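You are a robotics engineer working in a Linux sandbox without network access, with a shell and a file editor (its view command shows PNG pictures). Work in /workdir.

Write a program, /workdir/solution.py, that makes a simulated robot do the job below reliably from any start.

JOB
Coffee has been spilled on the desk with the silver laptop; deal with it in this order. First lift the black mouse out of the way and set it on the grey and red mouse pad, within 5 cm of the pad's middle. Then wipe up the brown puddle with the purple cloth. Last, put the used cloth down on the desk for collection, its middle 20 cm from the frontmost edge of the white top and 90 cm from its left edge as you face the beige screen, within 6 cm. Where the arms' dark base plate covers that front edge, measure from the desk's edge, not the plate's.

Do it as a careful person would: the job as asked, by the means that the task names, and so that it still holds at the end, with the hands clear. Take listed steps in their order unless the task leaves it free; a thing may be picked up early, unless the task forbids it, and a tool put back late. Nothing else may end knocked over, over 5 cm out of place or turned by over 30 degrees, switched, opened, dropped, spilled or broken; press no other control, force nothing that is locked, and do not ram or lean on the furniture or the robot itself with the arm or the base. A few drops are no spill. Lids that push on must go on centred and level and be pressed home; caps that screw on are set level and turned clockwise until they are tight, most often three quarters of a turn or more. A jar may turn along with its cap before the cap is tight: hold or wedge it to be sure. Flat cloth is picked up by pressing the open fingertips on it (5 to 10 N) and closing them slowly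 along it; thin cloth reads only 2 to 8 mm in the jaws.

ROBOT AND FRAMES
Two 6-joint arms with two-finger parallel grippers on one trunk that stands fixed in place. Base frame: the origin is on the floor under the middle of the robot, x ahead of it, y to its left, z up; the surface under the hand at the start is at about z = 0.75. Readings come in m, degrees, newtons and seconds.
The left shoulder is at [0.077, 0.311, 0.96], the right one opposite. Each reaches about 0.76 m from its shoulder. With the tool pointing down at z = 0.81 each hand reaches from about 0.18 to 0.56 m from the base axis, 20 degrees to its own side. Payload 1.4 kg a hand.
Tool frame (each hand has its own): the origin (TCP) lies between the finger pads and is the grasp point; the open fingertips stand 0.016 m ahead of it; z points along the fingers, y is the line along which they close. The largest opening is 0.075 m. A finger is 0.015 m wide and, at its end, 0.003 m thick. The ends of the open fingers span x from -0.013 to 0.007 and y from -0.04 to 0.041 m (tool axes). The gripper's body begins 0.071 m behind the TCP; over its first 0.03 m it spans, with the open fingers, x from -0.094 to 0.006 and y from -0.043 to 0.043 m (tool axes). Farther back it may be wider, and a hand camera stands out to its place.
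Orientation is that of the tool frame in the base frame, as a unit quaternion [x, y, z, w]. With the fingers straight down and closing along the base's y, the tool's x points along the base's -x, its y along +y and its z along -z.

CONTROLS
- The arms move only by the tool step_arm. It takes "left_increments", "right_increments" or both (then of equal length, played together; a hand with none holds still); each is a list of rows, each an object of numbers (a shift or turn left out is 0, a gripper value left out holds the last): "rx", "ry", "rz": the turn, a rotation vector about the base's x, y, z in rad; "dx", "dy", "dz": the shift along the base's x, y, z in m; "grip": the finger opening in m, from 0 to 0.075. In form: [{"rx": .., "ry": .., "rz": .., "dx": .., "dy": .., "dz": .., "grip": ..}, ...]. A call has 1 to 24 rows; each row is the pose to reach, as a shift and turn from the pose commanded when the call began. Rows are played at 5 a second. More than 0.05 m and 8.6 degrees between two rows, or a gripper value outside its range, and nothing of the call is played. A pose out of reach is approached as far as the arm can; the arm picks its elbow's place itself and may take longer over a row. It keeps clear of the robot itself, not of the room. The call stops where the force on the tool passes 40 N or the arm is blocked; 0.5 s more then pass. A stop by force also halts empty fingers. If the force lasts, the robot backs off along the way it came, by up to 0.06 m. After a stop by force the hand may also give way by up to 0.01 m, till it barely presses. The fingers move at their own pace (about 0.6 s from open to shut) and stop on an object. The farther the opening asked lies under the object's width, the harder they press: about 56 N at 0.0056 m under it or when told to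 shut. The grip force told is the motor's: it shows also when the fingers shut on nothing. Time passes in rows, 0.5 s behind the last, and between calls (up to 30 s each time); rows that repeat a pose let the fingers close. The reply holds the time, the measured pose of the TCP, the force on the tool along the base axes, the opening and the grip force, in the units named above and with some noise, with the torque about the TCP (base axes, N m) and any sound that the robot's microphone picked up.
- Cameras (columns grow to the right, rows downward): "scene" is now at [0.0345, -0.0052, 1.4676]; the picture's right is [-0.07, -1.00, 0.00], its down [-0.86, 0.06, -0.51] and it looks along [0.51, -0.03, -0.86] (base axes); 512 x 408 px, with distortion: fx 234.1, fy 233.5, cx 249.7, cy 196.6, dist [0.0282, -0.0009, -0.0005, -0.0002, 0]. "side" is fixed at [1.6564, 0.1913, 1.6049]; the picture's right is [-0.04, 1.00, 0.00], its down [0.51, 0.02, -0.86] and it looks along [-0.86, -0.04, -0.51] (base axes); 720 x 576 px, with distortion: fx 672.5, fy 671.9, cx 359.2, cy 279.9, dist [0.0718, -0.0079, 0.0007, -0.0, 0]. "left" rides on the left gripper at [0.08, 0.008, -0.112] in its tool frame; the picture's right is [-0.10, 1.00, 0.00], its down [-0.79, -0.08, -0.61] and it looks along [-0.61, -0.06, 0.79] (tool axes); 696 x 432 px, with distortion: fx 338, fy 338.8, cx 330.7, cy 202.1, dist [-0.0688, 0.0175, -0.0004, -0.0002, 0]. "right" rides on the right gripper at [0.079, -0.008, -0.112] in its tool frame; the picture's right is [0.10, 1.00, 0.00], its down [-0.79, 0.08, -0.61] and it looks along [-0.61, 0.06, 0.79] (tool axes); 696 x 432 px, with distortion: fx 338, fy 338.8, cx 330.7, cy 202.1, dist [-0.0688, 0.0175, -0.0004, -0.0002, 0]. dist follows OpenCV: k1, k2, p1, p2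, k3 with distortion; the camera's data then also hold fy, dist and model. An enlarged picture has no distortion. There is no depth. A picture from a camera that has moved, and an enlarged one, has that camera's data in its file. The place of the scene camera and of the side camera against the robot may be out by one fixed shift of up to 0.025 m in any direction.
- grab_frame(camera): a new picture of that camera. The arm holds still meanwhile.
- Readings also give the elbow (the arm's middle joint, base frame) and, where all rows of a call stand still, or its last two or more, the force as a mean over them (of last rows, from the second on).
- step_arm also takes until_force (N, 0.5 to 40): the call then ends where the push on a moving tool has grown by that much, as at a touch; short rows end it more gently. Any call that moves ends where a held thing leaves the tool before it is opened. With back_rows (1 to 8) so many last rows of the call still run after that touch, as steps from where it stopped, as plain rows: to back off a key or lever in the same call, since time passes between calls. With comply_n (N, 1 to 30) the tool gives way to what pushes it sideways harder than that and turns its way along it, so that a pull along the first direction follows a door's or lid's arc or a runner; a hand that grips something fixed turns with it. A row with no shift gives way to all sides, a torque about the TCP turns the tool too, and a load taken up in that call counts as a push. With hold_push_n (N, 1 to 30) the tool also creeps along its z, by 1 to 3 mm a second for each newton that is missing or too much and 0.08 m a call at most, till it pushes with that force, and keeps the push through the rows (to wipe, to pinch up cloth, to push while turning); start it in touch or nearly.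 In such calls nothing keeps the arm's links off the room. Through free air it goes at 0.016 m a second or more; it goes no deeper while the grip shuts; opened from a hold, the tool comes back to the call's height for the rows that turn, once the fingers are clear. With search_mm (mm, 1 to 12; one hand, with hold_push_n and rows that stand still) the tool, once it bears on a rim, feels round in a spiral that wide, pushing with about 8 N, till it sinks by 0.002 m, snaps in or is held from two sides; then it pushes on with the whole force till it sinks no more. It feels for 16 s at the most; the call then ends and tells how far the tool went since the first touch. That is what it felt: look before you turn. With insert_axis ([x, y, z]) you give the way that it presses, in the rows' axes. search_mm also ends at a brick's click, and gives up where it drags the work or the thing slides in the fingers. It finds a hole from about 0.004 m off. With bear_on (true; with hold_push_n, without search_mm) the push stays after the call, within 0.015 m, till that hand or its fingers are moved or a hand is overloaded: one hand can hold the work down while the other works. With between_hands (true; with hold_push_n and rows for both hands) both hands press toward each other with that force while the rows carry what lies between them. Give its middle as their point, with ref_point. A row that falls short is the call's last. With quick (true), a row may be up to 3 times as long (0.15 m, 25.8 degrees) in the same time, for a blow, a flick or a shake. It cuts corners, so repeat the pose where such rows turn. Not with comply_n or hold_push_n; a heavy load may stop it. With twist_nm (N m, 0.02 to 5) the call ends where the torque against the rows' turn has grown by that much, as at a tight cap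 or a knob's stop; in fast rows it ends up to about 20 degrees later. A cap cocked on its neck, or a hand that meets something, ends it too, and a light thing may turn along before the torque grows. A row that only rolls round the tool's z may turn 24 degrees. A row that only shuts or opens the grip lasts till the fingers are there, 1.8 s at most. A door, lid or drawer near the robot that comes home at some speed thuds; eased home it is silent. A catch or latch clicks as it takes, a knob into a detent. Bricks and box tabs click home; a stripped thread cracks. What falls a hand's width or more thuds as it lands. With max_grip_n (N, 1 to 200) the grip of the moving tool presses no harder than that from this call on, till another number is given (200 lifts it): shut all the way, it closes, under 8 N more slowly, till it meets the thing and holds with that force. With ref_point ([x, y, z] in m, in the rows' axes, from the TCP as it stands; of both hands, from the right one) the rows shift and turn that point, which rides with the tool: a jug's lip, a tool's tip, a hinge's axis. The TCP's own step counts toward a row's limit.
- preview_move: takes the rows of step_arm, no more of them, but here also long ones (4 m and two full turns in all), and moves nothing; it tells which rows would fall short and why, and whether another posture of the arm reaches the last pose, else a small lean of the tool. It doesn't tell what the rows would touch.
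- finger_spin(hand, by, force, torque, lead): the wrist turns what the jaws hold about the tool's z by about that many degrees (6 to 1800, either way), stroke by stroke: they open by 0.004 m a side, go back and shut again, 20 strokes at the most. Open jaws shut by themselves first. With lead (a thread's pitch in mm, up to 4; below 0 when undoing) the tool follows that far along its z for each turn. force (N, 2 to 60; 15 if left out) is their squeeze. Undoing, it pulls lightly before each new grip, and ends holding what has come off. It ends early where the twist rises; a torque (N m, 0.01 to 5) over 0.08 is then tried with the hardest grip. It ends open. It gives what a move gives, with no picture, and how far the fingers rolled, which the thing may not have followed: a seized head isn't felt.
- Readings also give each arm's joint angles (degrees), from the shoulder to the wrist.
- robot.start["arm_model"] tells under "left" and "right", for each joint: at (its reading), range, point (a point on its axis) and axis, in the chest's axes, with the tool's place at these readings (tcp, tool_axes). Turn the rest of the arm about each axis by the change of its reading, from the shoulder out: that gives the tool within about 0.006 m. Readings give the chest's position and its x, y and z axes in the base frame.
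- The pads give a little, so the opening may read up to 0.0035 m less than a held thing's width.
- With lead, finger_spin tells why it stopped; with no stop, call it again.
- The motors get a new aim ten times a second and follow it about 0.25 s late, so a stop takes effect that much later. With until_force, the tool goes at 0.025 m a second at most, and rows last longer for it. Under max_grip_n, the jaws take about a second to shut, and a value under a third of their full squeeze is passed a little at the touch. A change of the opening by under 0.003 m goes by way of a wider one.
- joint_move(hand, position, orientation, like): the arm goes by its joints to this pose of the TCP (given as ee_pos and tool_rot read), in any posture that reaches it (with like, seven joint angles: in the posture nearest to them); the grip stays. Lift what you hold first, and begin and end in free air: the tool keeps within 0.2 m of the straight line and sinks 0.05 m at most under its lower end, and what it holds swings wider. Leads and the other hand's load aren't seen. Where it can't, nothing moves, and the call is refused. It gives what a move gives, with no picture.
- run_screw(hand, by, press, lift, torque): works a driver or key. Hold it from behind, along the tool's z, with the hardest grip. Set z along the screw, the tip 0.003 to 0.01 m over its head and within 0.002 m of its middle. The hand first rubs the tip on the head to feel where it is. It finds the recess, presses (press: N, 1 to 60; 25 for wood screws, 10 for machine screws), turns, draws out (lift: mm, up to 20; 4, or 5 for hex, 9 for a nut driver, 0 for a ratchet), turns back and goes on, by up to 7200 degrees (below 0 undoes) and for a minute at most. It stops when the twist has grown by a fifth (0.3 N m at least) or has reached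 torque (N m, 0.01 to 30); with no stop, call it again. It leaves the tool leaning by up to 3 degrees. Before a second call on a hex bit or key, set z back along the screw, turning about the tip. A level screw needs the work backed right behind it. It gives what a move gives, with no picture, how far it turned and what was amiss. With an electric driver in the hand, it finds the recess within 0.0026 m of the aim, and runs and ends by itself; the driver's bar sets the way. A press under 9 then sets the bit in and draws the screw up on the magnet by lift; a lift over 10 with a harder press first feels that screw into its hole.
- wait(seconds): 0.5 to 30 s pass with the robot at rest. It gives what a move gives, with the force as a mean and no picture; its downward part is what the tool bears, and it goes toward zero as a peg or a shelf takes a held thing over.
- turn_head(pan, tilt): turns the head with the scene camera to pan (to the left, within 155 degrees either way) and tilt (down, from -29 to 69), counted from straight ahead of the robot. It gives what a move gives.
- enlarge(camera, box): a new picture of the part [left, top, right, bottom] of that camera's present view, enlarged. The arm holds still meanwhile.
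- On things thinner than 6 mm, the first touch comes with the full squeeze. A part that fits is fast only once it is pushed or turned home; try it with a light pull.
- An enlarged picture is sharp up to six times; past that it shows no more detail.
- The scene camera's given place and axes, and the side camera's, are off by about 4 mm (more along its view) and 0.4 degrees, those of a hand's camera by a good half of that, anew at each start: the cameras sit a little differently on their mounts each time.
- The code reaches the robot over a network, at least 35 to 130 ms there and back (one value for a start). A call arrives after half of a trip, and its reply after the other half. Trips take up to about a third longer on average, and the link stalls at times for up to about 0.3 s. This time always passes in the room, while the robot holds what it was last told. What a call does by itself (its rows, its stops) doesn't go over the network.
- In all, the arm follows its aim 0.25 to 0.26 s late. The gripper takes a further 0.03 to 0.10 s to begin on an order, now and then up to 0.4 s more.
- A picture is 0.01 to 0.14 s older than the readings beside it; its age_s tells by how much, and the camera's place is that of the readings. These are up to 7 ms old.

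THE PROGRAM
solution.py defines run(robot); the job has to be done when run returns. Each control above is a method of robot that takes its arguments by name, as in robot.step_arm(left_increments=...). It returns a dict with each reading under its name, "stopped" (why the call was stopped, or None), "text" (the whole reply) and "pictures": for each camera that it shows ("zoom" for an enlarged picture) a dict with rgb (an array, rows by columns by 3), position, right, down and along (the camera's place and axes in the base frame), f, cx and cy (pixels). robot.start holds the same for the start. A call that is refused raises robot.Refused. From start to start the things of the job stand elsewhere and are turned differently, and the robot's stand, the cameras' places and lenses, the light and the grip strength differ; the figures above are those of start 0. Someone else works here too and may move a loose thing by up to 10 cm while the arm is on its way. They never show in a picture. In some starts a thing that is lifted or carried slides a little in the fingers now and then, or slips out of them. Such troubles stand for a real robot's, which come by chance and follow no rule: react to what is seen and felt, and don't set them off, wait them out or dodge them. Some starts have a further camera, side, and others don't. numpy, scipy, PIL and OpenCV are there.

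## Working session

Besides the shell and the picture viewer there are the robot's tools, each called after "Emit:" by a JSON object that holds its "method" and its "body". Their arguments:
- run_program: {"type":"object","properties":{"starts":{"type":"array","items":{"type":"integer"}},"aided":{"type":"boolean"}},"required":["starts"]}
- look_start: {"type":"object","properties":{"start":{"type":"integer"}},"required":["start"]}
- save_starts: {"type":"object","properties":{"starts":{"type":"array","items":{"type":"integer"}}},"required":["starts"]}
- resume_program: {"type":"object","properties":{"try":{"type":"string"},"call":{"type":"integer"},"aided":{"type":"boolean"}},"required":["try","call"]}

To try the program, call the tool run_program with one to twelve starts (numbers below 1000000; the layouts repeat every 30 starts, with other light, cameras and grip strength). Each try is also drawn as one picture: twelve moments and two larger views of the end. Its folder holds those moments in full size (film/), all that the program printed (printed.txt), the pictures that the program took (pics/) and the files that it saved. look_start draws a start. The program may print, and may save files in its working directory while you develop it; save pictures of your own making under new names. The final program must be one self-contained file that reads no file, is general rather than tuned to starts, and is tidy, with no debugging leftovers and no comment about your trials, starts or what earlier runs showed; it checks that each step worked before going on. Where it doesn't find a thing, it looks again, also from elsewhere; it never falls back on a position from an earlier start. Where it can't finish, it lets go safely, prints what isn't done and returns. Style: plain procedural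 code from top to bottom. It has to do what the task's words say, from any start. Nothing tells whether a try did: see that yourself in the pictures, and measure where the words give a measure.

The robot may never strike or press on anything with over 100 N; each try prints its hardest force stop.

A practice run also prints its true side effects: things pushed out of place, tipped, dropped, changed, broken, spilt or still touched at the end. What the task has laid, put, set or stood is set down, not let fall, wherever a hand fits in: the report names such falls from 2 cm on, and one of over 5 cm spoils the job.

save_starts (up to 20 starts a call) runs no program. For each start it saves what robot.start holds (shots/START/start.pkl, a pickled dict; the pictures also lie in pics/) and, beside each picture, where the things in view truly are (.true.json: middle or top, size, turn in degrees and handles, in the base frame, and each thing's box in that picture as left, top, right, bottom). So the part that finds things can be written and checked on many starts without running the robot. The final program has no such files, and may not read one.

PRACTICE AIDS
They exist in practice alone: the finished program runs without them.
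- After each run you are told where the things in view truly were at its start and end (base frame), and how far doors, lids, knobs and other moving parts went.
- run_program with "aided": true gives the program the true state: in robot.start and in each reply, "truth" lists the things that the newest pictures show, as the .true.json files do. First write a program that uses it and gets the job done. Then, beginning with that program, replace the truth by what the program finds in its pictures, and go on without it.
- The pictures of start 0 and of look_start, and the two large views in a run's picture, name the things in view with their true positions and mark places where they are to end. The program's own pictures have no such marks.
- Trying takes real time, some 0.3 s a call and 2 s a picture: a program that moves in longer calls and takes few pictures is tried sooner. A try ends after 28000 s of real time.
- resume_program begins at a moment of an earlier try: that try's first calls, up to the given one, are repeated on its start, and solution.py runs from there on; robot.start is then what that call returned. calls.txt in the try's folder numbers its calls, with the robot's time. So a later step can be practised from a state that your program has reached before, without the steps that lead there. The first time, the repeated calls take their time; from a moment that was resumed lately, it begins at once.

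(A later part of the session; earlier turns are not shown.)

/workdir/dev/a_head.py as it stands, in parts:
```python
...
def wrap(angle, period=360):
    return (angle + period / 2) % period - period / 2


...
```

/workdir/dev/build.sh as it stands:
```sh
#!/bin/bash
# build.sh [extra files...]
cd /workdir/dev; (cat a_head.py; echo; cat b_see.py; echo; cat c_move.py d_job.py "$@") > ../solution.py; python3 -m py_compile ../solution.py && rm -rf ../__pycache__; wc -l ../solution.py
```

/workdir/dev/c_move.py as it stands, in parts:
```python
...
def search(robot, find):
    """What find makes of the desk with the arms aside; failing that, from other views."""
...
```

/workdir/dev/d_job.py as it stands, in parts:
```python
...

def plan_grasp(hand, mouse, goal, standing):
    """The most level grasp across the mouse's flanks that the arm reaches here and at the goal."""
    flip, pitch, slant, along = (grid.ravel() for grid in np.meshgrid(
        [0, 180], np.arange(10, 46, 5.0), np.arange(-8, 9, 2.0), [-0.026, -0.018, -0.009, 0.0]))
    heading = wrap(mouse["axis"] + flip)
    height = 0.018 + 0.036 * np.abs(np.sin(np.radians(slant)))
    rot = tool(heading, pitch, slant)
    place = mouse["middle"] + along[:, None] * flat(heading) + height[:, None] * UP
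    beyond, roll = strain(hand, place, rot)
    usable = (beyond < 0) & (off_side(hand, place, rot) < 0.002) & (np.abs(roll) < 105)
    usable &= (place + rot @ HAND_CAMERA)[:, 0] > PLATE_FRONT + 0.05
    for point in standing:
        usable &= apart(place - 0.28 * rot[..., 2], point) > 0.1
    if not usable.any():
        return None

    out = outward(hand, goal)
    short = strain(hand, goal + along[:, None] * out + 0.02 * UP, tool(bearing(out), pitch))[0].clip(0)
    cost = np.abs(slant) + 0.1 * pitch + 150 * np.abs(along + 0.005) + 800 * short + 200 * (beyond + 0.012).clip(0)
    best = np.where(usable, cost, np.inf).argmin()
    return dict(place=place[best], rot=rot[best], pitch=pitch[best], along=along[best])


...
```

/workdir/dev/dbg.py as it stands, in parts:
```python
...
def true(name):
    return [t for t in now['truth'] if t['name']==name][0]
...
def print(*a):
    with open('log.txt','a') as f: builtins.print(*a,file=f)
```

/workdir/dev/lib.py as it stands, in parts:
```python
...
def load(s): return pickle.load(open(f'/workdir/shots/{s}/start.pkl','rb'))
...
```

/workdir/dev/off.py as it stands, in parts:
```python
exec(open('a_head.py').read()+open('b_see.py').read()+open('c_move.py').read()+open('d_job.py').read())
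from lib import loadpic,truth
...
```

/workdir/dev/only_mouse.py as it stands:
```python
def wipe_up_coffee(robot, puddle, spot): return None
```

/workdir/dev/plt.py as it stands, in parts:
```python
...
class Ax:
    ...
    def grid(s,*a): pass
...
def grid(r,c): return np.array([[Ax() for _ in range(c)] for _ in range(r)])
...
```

Emit:
{"method": "resume_program", "body": {"try": "023_start610", "call": 39}}

```text
start 610: the program ran to its end; ended at 75 s after 20 calls; force stops 0; side effects: none; picture: runs/030_start610/film.png
truly, at the start (base frame, m): mouse middle [0.534, 0.309, 0.768], turned 175.0 degrees; mouse pad middle [0.593, -0.054, 0.751], its own corners [[0.488, 0.073, 0.752], [0.488, -0.18, 0.752], [0.699, -0.18, 0.752], [0.699, 0.072, 0.752]], 100% lying open; purple cloth middle [0.622, -0.333, 0.757], its own corners [[0.722, -0.418, 0.752], [0.724, -0.413, 0.755], [0.723, -0.409, 0.759], [0.71, -0.418, 0.763]], 26% lying open; desk front strip top [0.246, 0.295, 0.75], turned -90.0 degrees; USB stick middle [0.45, 0.694, 0.754], turned 0.0 degrees; right mouse button middle [0.516, 0.279, 0.773], turned to -0.0 degrees (shut 0.0, open 2.0); scroll wheel middle [0.531, 0.278, 0.774], turned to 0.0 degrees (shut 0.0, open 360.0); left mouse button middle [0.544, 0.276, 0.774], turned to -0.0 degrees (shut 0.0, open 2.0); surface cleaner bottle trigger middle [0.641, 0.721, 0.93], turned to -0.0 degrees (shut 0.0, open 20.0); surface cleaner bottle middle [0.63, 0.75, 0.862], turned 110.0 degrees
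truly, at the end (base frame, m): mouse middle [0.601, -0.056, 0.773], turned 54.0 degrees; mouse pad middle [0.593, -0.054, 0.751], its own corners [[0.488, 0.073, 0.752], [0.488, -0.18, 0.752], [0.699, -0.18, 0.752], [0.699, 0.072, 0.752]], 100% lying open; purple cloth middle [0.622, -0.333, 0.757], its own corners [[0.722, -0.418, 0.752], [0.724, -0.413, 0.755], [0.723, -0.409, 0.759], [0.71, -0.418, 0.763]], 26% lying open; desk front strip top [0.246, 0.295, 0.75], turned -90.0 degrees; USB stick middle [0.45, 0.694, 0.754], turned 0.0 degrees
truly, parts that move: right mouse button turns from 0 (shut) to 2 (open) degrees: -0 at the start, -0 to 1.1 on the way, -0 at the end; scroll wheel turns from 0 (shut) to 360 (open) degrees: 0 at the start, 0 to 0 on the way, 0 at the end; left mouse button turns from 0 (shut) to 2 (open) degrees: -0 at the start, -0 to -0 on the way, -0 at the end; surface cleaner bottle trigger turns from 0 (shut) to 20 (open) degrees: -0 at the start, -0 to -0 on the way, -0 at the end; laptop lid turns from 0 (shut) to 130 (open) degrees: -0 at the start, -0 to -0 on the way, -0 at the end
45.4 0.0615 28.1 [0.5359, 0.2966, 0.8408] 
47.0 0.0597 27.6 [0.5425, 0.2644, 0.8467] 
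48.6 0.0597 28.7 [0.5497, 0.2278, 0.854] 
50.2 0.0597 28.4 [0.5539, 0.1922, 0.8521] 
51.9 0.0597 28.5 [0.5568, 0.1583, 0.8508] 
53.5 0.0597 27.9 [0.5649, 0.1223, 0.8496] 
55.1 0.0597 28.1 [0.5689, 0.0864, 0.8494] 
56.7 0.0597 28.3 [0.5733, 0.0511, 0.8472] 
58.4 0.0597 28.8 [0.5765, 0.0162, 0.8464] 
60.0 0.0597 28.2 [0.5804, -0.0154, 0.8415] 
61.6 0.0597 27.8 [0.5877, -0.0491, 0.8476] 
63.0 0.0597 28.4 [0.5846, -0.0498, 0.8168] 
63.8 0.0597 27.8 [0.5843, -0.05, 0.8084] 
64.6 0.0597 28.8 [0.5851, -0.0506, 0.8039] 
65.4 0.0597 28.6 [0.5838, -0.0497, 0.7971] 
66.2 0.0597 27.9 [0.5848, -0.0503, 0.7906] 
67.0 0.0596 28.6 [0.5863, -0.0512, 0.7894] 
68.9 0.0746 0.0 [0.5869, -0.0507, 0.7902] 
70.5 0.0746 0.1 [0.5838, -0.0494, 0.8687] 
74.7 0.0746 0.1 [0.259, 0.3981, 1.0111]
```

Emit:
{"method": "resume_program", "body": {"try": "023_start610", "call": 37}}

```text
start 610: the program ran to its end; ended at 69 s after 17 calls; force stops 0; side effects: none; picture: runs/031_start610/film.png
truly, at the start (base frame, m): mouse middle [0.534, 0.309, 0.768], turned 175.0 degrees; mouse pad middle [0.593, -0.054, 0.751], its own corners [[0.488, 0.073, 0.752], [0.488, -0.18, 0.752], [0.699, -0.18, 0.752], [0.699, 0.072, 0.752]], 100% lying open; purple cloth middle [0.622, -0.333, 0.757], its own corners [[0.722, -0.418, 0.752], [0.724, -0.413, 0.755], [0.723, -0.409, 0.759], [0.71, -0.418, 0.763]], 26% lying open; desk front strip top [0.246, 0.295, 0.75], turned -90.0 degrees; USB stick middle [0.45, 0.694, 0.754], turned 0.0 degrees; right mouse button middle [0.516, 0.279, 0.773], turned to -0.0 degrees (shut 0.0, open 2.0); scroll wheel middle [0.531, 0.278, 0.774], turned to 0.0 degrees (shut 0.0, open 360.0); left mouse button middle [0.544, 0.276, 0.774],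 turned to -0.0 degrees (shut 0.0, open 2.0); surface cleaner bottle trigger middle [0.641, 0.721, 0.93], turned to -0.0 degrees (shut 0.0, open 20.0); surface cleaner bottle middle [0.63, 0.75, 0.862], turned 110.0 degrees
truly, at the end (base frame, m): mouse middle [0.604, -0.058, 0.773], turned 54.0 degrees; mouse pad middle [0.593, -0.054, 0.751], its own corners [[0.488, 0.073, 0.752], [0.488, -0.18, 0.752], [0.699, -0.18, 0.752], [0.699, 0.072, 0.752]], 100% lying open; purple cloth middle [0.622, -0.333, 0.757], its own corners [[0.722, -0.418, 0.752], [0.724, -0.413, 0.755], [0.723, -0.409, 0.759], [0.71, -0.418, 0.763]], 26% lying open; desk front strip top [0.246, 0.295, 0.75], turned -90.0 degrees; USB stick middle [0.45, 0.694, 0.754], turned 0.0 degrees
truly, parts that move: right mouse button turns from 0 (shut) to 2 (open) degrees: -0 at the start, -0 to -0 on the way, -0 at the end; scroll wheel turns from 0 (shut) to 360 (open) degrees: 0 at the start, 0 to 0 on the way, 0 at the end; left mouse button turns from 0 (shut) to 2 (open) degrees: -0 at the start, -0 to -0 on the way, -0 at the end; surface cleaner bottle trigger turns from 0 (shut) to 20 (open) degrees: -0 at the start, -0 to -0 on the way, -0 at the end; laptop lid turns from 0 (shut) to 130 (open) degrees: -0 at the start, -0 to -0 on the way, -0 at the end
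43.0 0.0619 27.8 [0.5289, 0.2974, 0.7896] 
44.0 0.0619 27.9 [0.5354, 0.2961, 0.8044] 
45.6 0.0619 27.7 [0.5418, 0.2644, 0.8104] 
47.2 0.0619 27.7 [0.5473, 0.2294, 0.8146] 
48.8 0.0619 28.0 [0.5542, 0.1926, 0.8179] 
50.4 0.0619 28.1 [0.5568, 0.1579, 0.8142] 
52.1 0.0619 28.2 [0.5631, 0.1216, 0.8136] 
53.8 0.0619 27.8 [0.5685, 0.0874, 0.8128] 
55.4 0.0619 27.8 [0.5741, 0.0509, 0.8102] 
57.0 0.0619 28.1 [0.5777, 0.017, 0.8098] 
58.6 0.0619 28.1 [0.5806, -0.0211, 0.8084] 
60.0 0.0619 28.2 [0.5853, -0.0474, 0.8061] 
61.2 0.0619 27.8 [0.5859, -0.0501, 0.7828] 
62.0 0.0619 27.4 [0.5883, -0.0523, 0.7832] 
63.2 0.0748 0.1 [0.5894, -0.0529, 0.7833] 
65.2 0.0748 0.0 [0.5843, -0.0493, 0.8675] 
69.4 0.0748 0.0 [0.2579, 0.3955, 1.0103]
```

```bash
cd /workdir/dev; ./build.sh
```

```text
1026 ../solution.py
```

```bash
cd /workdir/dev; grep -n "def find_mouse\b" -A32 b_see.py; grep -n "def fit_dark_shape" -A40 b_see.py; ls ../shots | wc -l; cat ds.py | head -40
```

```text
301:def find_mouse(pic, rough):
302-    """The middle of the mouse's foot and the bearing of its nose, from its outline and its wheel."""
303-    def fit(middle, axis):
304-        return fit_dark_shape(pic, lambda v: mouse_points(at_height(v, 0), v[2]),
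305-                              np.r_[middle[:2], axis], np.array([0.02, 0.02, 30]), 0.3)
306-
307-    fits = [fit(rough["middle"], rough["axis"] + turn) for turn in range(0, 360, 20)]
308-    values, score = max(fits, key=lambda found: found[1])
309-    detail = ndimage.gaussian_filter(np.abs(ndimage.gaussian_laplace(pic["rgb"].mean(2), 1.2)), 5)
310-    ends = project(pic, at_height(values, 0.033) + 0.028 * flat(values[2] + np.array([0, 180])))
311-    if ndimage.map_coordinates(detail, ends.T[::-1], order=1).argmax() == 1:
312-        values, _ = fit(values, values[2] + 180)
313-    return dict(middle=at_height(values, 0), axis=wrap(values[2]), score=score) if score > 0.55 else None
314-
315-
316-def find_room_edges(pic, tcp, rot):
317-    """The straight edges in a hand picture: the normal of each one's plane of sight, and a weight."""
318-    grey = (255 * (pic["rgb"].mean(2) / 255)**0.6).astype(np.uint8)
319-    gripper = project(pic, tcp + np.r_[JAW_OUTLINE, JAW_OUTLINE[::-1] * [1, -1, 1]] @ rot.T).astype(np.float32)
320-    found = cv2.createLineSegmentDetector().detect(grey)[0]
321-    edges = []
322-    for ends in [] if found is None else found.reshape(-1, 2, 2):
323-        length = np.linalg.norm(ends[0] - ends[1])
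324-        if length > 22 and cv2.pointPolygonTest(gripper, ends.mean(0).tolist(), True) < -8:
325-            normal = np.cross(*rays_through(pic, ends))
326-            edges.append(np.r_[normal / np.linalg.norm(normal), np.sqrt(length / 40)])
327-    return np.reshape(edges, (-1, 4))
328-
329-
330-def find_hand_tilt(views, desk):
331-    """How the hand is truly turned against its readings, from the room's level and upright edges.
332-
333-    The edges of all views so far give a rough value, and those of the newest refine it.
239:def fit_dark_shape(pic, shape, guess, spread, search):
240-    """Fit the outline of the points shape(values) to dark-to-light edges.
241-
242-    spread is how far the values may be from the guess; search is how far the outline may be
243-    from its guessed place, as a share of its size. Gives the values and a score from 0 to 1:
244-    how much of the outline lies on an edge and is darker on its inside.
245-    """
246-    grey = np.sqrt(cv2.GaussianBlur(pic["rgb"].astype(np.float32).mean(2), (0, 0), 1.0))
247-
248-    def sample(pixels):
249-        return ndimage.map_coordinates(grey, [pixels[..., 1], pixels[..., 0]], order=1, mode="nearest")
250-
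251-    values = np.array(guess, float)
252-    weights, normals = outline(pic, shape(values))
253-    ring = project(pic, weights @ shape(values))
254-    size = np.sqrt(cv2.contourArea(ring.astype(np.float32)))
255-    steps = np.arange(-search, search + 0.01, 0.025) * size
256-    shifts = np.stack(np.meshgrid(steps, steps), -1).reshape(-1, 1, 2)
257-    inner, outer = (sample(ring + shifts + side * 0.05 * size * normals) for side in (-1, 1))
258-    shift = shifts[np.clip(outer / (inner + 1) - 1, -0.3, 0.6).mean(1).argmax()]
259-
260-    for span in (0.14, 0.09, 0.05, 0.035):
261-        weights, normals = outline(pic, shape(values))
262-        ring = project(pic, weights @ shape(values)) + shift
263-        steps = np.arange(-span * size - 1, span * size + 1, 0.5)
264-        probes = ring[:, None] + steps[:, None] * normals[:, None]
265-        rise = sample(probes + normals[:, None]) - sample(probes - normals[:, None])
266-        edges = probes[np.arange(len(ring)), rise.argmax(1)]
267-        sharp = (rise.max(1) > 0.35) & in_picture(pic, edges, 3)
268-
269-        def off_edges(v):
270-            return ((project(pic, weights @ shape(v)) - edges) * normals).sum(1)[sharp] / size
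271-
272-        def misfit(v):
273-            return np.r_[bounded(off_edges(v) / (0.3 * span)), (v - guess) / spread]
274-
275-        values, shift = least_squares(misfit, values, x_scale=spread, max_nfev=12).x, 0
276-
277-    ring = project(pic, weights @ shape(values))
278-    darker = sample(ring + 0.05 * size * normals) > 1.2 * sample(ring - 0.05 * size * normals)
279-    on_edge = np.abs(off_edges(values)) < 0.012 + 0.4 / size
20
from off import *
import ast,re,json,os
def parse(l): return ast.literal_eval(re.sub(r' [0-9.]*s$','',l.strip()).split(' ',2)[2].replace('np.False_','False').replace('np.True_','True'))
def closeups(pat='../runs/0*'):
    out=[]
    for d in sorted(glob.glob(pat)):
        if not os.path.exists(d+'/log.txt') or int(d.split('/')[-1][:3])<7 or '007_start45' in d: continue
        L=open(d+'/log.txt').read().split('\n')
        err=np.array([parse(l) for l in L if 'find_head_error [' in l][0])
        roughs=[r for l in L if 'find_mouse_roughly' in l for r in parse(l)[:4]]
        Z=[f for f in sorted(glob.glob(d+'/pics/*zoom.png'))]
        i=0
        for r in roughs:
            r=dict(middle=np.array(r['middle']),axis=r['axis'])
            while i<len(Z):
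                j=json.load(open(Z[i].replace('png','json')));i+=1
                dep=(r['middle']-j['position'])@np.array(j['along'])
                if abs(256/j['f']*dep-0.15)<0.015:
                    out.append((Z[i-1][8:].replace('/pics',''),corrected(loadpic(Z[i-1]),err),r));break
    return out
```

```bash
cd /workdir/dev; python3 - <<'E'
import glob,json,re,ast,os
T={}
for f in glob.glob('../shots/*/pics/*.true.json'):
    s=int(f.split('/')[2]);j=json.load(open(f))
    for t in (j if isinstance(j,list) else j.get('things',j.get('truth',[]))):
        if t.get('name')=='mouse': T[s%30]=t
print(len(T),list(T.values())[0])
key=[k for k in list(T.values())[0] if 'turn' in k][0]
T={k:v[key] for k,v in T.items()};T.update({22:-79,25:84})
ok=bad=0
for d in sorted(glob.glob('../runs/0*')):
    n=int(d.split('/')[-1][:3]);s=int(d.split('start')[-1])%30
    if n<11 or not os.path.exists(d+'/log.txt') or s not in T or n in(18,19,20,21): continue
    L=[l for l in open(d+'/log.txt') if l.startswith('>> pick_mouse') or l.startswith('>> turn_mouse')]
    if not L: continue
    ax=float(re.search(r"'axis': (-?[\d.]+)",L[0]).group(1));e=(ax-T[s]-90+180)%360-180
    if abs(e)<20: ok+=1
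    else: bad+=1;print(d,ax,T[s])
print(ok,bad)
E
grep -h "= plan_grasp" ../runs/01[1-7]*/log.txt ../runs/022*/log.txt | grep -o "'pitch.*}" | sort | uniq -c
```

```text
20 {'name': 'mouse', 'centre': [0.651, 0.13, 0.768], 'size': [0.063, 0.117, 0.036], 'yaw': -100.0, 'tilt': 0, 'foot_top_z': [0.75, 0.786], 'box': [349, 265, 394, 314]}
      1 'pitch': 30.0, 'along': -0.009}
      8 'pitch': 35.0, 'along': -0.009}
     14 'pitch': 40.0, 'along': -0.009}
      4 'pitch': 40.0, 'along': 0.0}
     19 'pitch': 45.0, 'along': -0.009}
      8 'pitch': 45.0, 'along': -0.018}
     24 'pitch': 45.0, 'along': -0.026}Traceback (most recent call last):
  File "<stdin>", line 8, in <module>
IndexError: list index out of range
```

```bash
cd /workdir/dev; cat > nose.py <<'E'
import glob,json,re,ast,os
T={}
for f in glob.glob('../shots/*/pics/*.true.json'):
    s=int(f.split('/')[2]);j=json.load(open(f))
    for t in (j if isinstance(j,list) else j.get('things',j.get('truth',[]))):
        if t.get('name')=='mouse': T[s%30]=t['yaw']
T.update({22:-79,25:84})
ok=bad=0
for d in sorted(glob.glob('../runs/0*')):
    n=int(d.split('/')[-1][:3]);s=int(d.split('start')[-1])%30
    if n<11 or not os.path.exists(d+'/log.txt') or s not in T or n in(18,19,20,21): continue
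    L=[l for l in open(d+'/log.txt') if l.startswith('>> pick_mouse') or l.startswith('>> turn_mouse')]
    if not L: continue
    ax=float(re.search(r"'axis': (-?[\d.]+)",L[0]).group(1));e=(ax-T[s]-90+180)%360-180
    if abs(e)<20: ok+=1
    else: bad+=1;print(d,ax,T[s])
print(ok,bad)
E
python3 nose.py; python3 - <<'E'
import json,glob
for f in glob.glob('/workdir/shots/13/pics/*.true.json'):
    j=json.load(open(f))
    for t in (j if isinstance(j,list) else j.get('things',j.get('truth',[]))):
        if 'button' in t['name'] or t['name']=='mouse': print(t)
    break
E
```

```text
56 0
{'name': 'mouse', 'centre': [0.468, 0.28, 0.768], 'size': [0.063, 0.117, 0.036], 'yaw': -89.0, 'tilt': 0, 'foot_top_z': [0.75, 0.786], 'box': [357, 343, 390, 387]}
{'name': 'left mouse button', 'centre': [0.499, 0.294, 0.774], 'moves': 'turns', 'axis': [-0.02, 1.0, 0.0], 'pivot': [0.468, 0.28, 0.784], 'now': -0.0, 'shut_open': [0.0, 2.0], 'box': [368, 356, 387, 383]}
{'name': 'right mouse button', 'centre': [0.5, 0.266, 0.773], 'moves': 'turns', 'axis': [-0.02, 1.0, 0.0], 'pivot': [0.468, 0.28, 0.784], 'now': -0.0, 'shut_open': [0.0, 2.0], 'box': [358, 355, 375, 383]}
```

```bash
cd /workdir/dev; cp d_job.py /tmp/d_job_old.py; python3 - <<'E'
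d=open('d_job.py').read()
old=d[d.index('def plan_grasp'):d.index('    heading = wrap(mouse["axis"] + flip)')]
new='''def plan_grasp(hand, mouse, goal, standing):
    """The most level grasp across the mouse's flanks that the arm reaches here and at the goal.

    Where reach allows, the fingertips come to lie behind the buttons.
    """
    flip, pitch, slant, along = (grid.ravel() for grid in np.meshgrid(
        [0, 180], np.arange(10, 46, 5.0), np.arange(-8, 9, 2.0), np.linspace(-0.026, 0.004, 7)))
'''
d=d.replace(old,new)
old='''    cost = np.abs(slant) + 0.1 * pitch + 150 * np.abs(along + 0.005) + 800 * short + 200 * (beyond + 0.012).clip(0)
'''
new='''    off_centre = np.abs(along - np.where(flip, 0.004, -0.016))
    cost = np.abs(slant) + 0.1 * pitch + 150 * off_centre + 800 * short + 200 * (beyond + 0.012).clip(0)
'''
assert old in d; d=d.replace(old,new)
open('d_job.py','w').write(d)
E
cat > cmp.py <<'E'
import glob,json,numpy as np,sys
def load(job):
    g={};exec(''.join(open(f).read()+'\n' for f in('a_head.py','b_see.py','c_move.py',job)),g);return g
A,B=load('/tmp/d_job_old.py'),load('d_job.py')
L={}
for f in glob.glob('../shots/*/pics/*.true.json'):
    s=int(f.split('/')[2]);j=json.load(open(f))
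    for t in (j if isinstance(j,list) else j.get('things',j.get('truth',[]))): L.setdefault(s,{})[t['name']]=t
L[22]={'mouse':dict(centre=[.679,.14],yaw=-79),'mouse pad':dict(centre=[.593,-.104])}
L[25]={'mouse':dict(centre=[.619,.205],yaw=84),'mouse pad':dict(centre=[.643,-.054])}
for s in sorted(L):
    m=dict(middle=np.r_[L[s]['mouse']['centre'][:2],.75],axis=L[s]['mouse']['yaw']+90);p=np.r_[L[s]['mouse pad']['centre'][:2],.75]
    h=A['better_hand'](m['middle'],p,0.685);o=[]
    for g in(A,B):
        r=g['plan_grasp'](h,m,p,[])
        if r is None:o.append(None);continue
        out=g['outward'](h,p);nose=(r['rot'][:,2]@g['flat'](m['axis']))<0
        o.append(f"{'nose' if nose else 'tail'} p{r['pitch']:.0f} a{r['along']*1000:4.0f} sl{np.degrees(np.arcsin(r['rot'][2,1])):3.0f} bey{g['strain'](h,r['place'],r['rot'])[0]*1000:4.0f} short{g['strain'](h,p+r['along']*out+[0,0,.02],g['tool'](g['bearing'](out),r['pitch']))[0]*1000:4.0f}")
    print(s,h,p[:2],o)
E
python3 cmp.py
```

```text
0 left [ 0.643 -0.054] ['nose p45 a -26 sl  0 bey -20 short  -5', 'nose p45 a -21 sl  0 bey -20 short  -0']
1 left [ 0.643 -0.104] ['tail p45 a -26 sl  0 bey -51 short  22', 'tail p45 a -26 sl  0 bey -51 short  22']
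2 left [ 0.593 -0.054] ['nose p45 a  -9 sl  0 bey  -2 short -31', 'nose p45 a  -6 sl  0 bey  -1 short -28']
3 left [ 0.593 -0.054] ['tail p40 a  -9 sl -0 bey -36 short -12', 'tail p35 a -16 sl  0 bey -24 short   0']
4 left [ 0.594 -0.104] [None, None]
5 left [ 0.593 -0.104] [None, None]
6 left [ 0.643 -0.004] ['tail p45 a  -9 sl -2 bey  -4 short -13', 'tail p45 a -16 sl -2 bey  -5 short -20']
7 left [ 0.643 -0.054] ['nose p45 a -26 sl -0 bey -15 short  -5', 'nose p45 a -21 sl -0 bey -12 short  -0']
8 left [ 0.593 -0.004] ['nose p45 a  -9 sl  0 bey -13 short -57', 'nose p45 a  -6 sl  0 bey -11 short -54']
9 left [ 0.593 -0.004] ['tail p40 a  -9 sl  0 bey -12 short -38', 'tail p40 a -16 sl  0 bey -18 short -45']
10 left [ 0.593 -0.053] ['nose p40 a  -9 sl  0 bey -45 short -13', 'nose p40 a   4 sl  0 bey -47 short   0']
11 left [ 0.593 -0.003] ['tail p35 a  -9 sl -0 bey -93 short -20', 'tail p30 a -16 sl  0 bey -86 short  -6']
12 left [ 0.593 -0.104] ['nose p45 a  -9 sl -0 bey -47 short  -2', 'nose p45 a -11 sl -0 bey -48 short  -4']
13 left [ 0.593 -0.004] ['tail p35 a  -9 sl  0 bey-224 short -19', 'tail p30 a -16 sl  0 bey-211 short  -6']
14 left [ 0.593 -0.054] ['nose p40 a  -9 sl  0 bey-153 short -12', 'nose p45 a   4 sl  0 bey-158 short -18']
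15 left [ 0.643 -0.004] ['tail p30 a  -9 sl  8 bey  -0 short  45', 'tail p30 a  -6 sl  8 bey  -0 short  48']
16 left [ 0.643 -0.054] ['tail p45 a -26 sl  0 bey -24 short  -5', 'tail p45 a -21 sl  0 bey -21 short  -0']
17 left [ 0.593 -0.054] ['tail p40 a   0 sl -4 bey  -1 short  -3', 'tail p35 a -16 sl -4 bey  -0 short   0']
18 left [ 0.593 -0.054] ['nose p45 a  -9 sl  0 bey -10 short -31', 'nose p45 a   4 sl  0 bey  -6 short -18']
19 left [ 0.643 -0.054] ['nose p45 a -26 sl -2 bey  -5 short  -5', 'nose p45 a -21 sl -2 bey  -4 short  -0']
22 left [ 0.593 -0.104] ['tail p45 a  -9 sl  0 bey -16 short  -2', 'tail p45 a -16 sl  0 bey -22 short  -9']
25 left [ 0.643 -0.054] ['nose p45 a -26 sl  0 bey-120 short  -5', 'nose p45 a -21 sl  0 bey-115 short  -0']
```

```bash
cd /workdir/dev; python3 - <<'E'
d=open('d_job.py').read()
old=d[d.index('    off_centre = '):d.index('    best = np.where(usable')]
new='''    cost = np.abs(slant) + 0.1 * pitch + 150 * np.abs(along - np.where(flip, 0.004, -0.016))
    cost += 100 * short + 700 * (short - 0.022).clip(0) + 200 * (beyond + 0.012).clip(0)
'''
open('d_job.py','w').write(d.replace(old,new))
E
python3 cmp.py; ./build.sh trace.py only_mouse.py
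```

```text
0 left [ 0.643 -0.054] ['nose p45 a -26 sl  0 bey -20 short  -5', 'nose p45 a  -1 sl  0 bey -19 short  20']
1 left [ 0.643 -0.104] ['tail p45 a -26 sl  0 bey -51 short  22', 'tail p45 a -26 sl  0 bey -51 short  22']
2 left [ 0.593 -0.054] ['nose p45 a  -9 sl  0 bey  -2 short -31', 'nose p45 a  -6 sl  0 bey  -1 short -28']
3 left [ 0.593 -0.054] ['tail p40 a  -9 sl -0 bey -36 short -12', 'tail p35 a -16 sl  0 bey -24 short   0']
4 left [ 0.594 -0.104] [None, None]
5 left [ 0.593 -0.104] [None, None]
6 left [ 0.643 -0.004] ['tail p45 a  -9 sl -2 bey  -4 short -13', 'tail p45 a -16 sl -2 bey  -5 short -20']
7 left [ 0.643 -0.054] ['nose p45 a -26 sl -0 bey -15 short  -5', 'nose p45 a -21 sl -0 bey -12 short  -0']
8 left [ 0.593 -0.004] ['nose p45 a  -9 sl  0 bey -13 short -57', 'nose p45 a  -6 sl  0 bey -11 short -54']
9 left [ 0.593 -0.004] ['tail p40 a  -9 sl  0 bey -12 short -38', 'tail p40 a -16 sl  0 bey -18 short -45']
10 left [ 0.593 -0.053] ['nose p40 a  -9 sl  0 bey -45 short -13', 'nose p40 a   4 sl  0 bey -47 short   0']
11 left [ 0.593 -0.003] ['tail p35 a  -9 sl -0 bey -93 short -20', 'tail p30 a -16 sl  0 bey -86 short  -6']
12 left [ 0.593 -0.104] ['nose p45 a  -9 sl -0 bey -47 short  -2', 'nose p45 a   4 sl -0 bey -38 short  11']
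13 left [ 0.593 -0.004] ['tail p35 a  -9 sl  0 bey-224 short -19', 'tail p30 a -16 sl  0 bey-211 short  -6']
14 left [ 0.593 -0.054] ['nose p40 a  -9 sl  0 bey-153 short -12', 'nose p40 a   4 sl  0 bey-149 short   1']
15 left [ 0.643 -0.004] ['tail p30 a  -9 sl  8 bey  -0 short  45', 'tail p30 a  -6 sl  8 bey  -0 short  48']
16 left [ 0.643 -0.054] ['tail p45 a -26 sl  0 bey -24 short  -5', 'tail p45 a -16 sl  0 bey -19 short   5']
17 left [ 0.593 -0.054] ['tail p40 a   0 sl -4 bey  -1 short  -3', 'tail p35 a -16 sl -4 bey  -0 short   0']
18 left [ 0.593 -0.054] ['nose p45 a  -9 sl  0 bey -10 short -31', 'nose p45 a   4 sl  0 bey  -6 short -18']
19 left [ 0.643 -0.054] ['nose p45 a -26 sl -2 bey  -5 short  -5', 'nose p45 a  -1 sl -2 bey  -1 short  20']
22 left [ 0.593 -0.104] ['tail p45 a  -9 sl  0 bey -16 short  -2', 'tail p45 a -16 sl  0 bey -22 short  -9']
25 left [ 0.643 -0.054] ['nose p45 a -26 sl  0 bey-120 short  -5', 'nose p45 a  -1 sl  0 bey -95 short  20']
1077 ../solution.py
```

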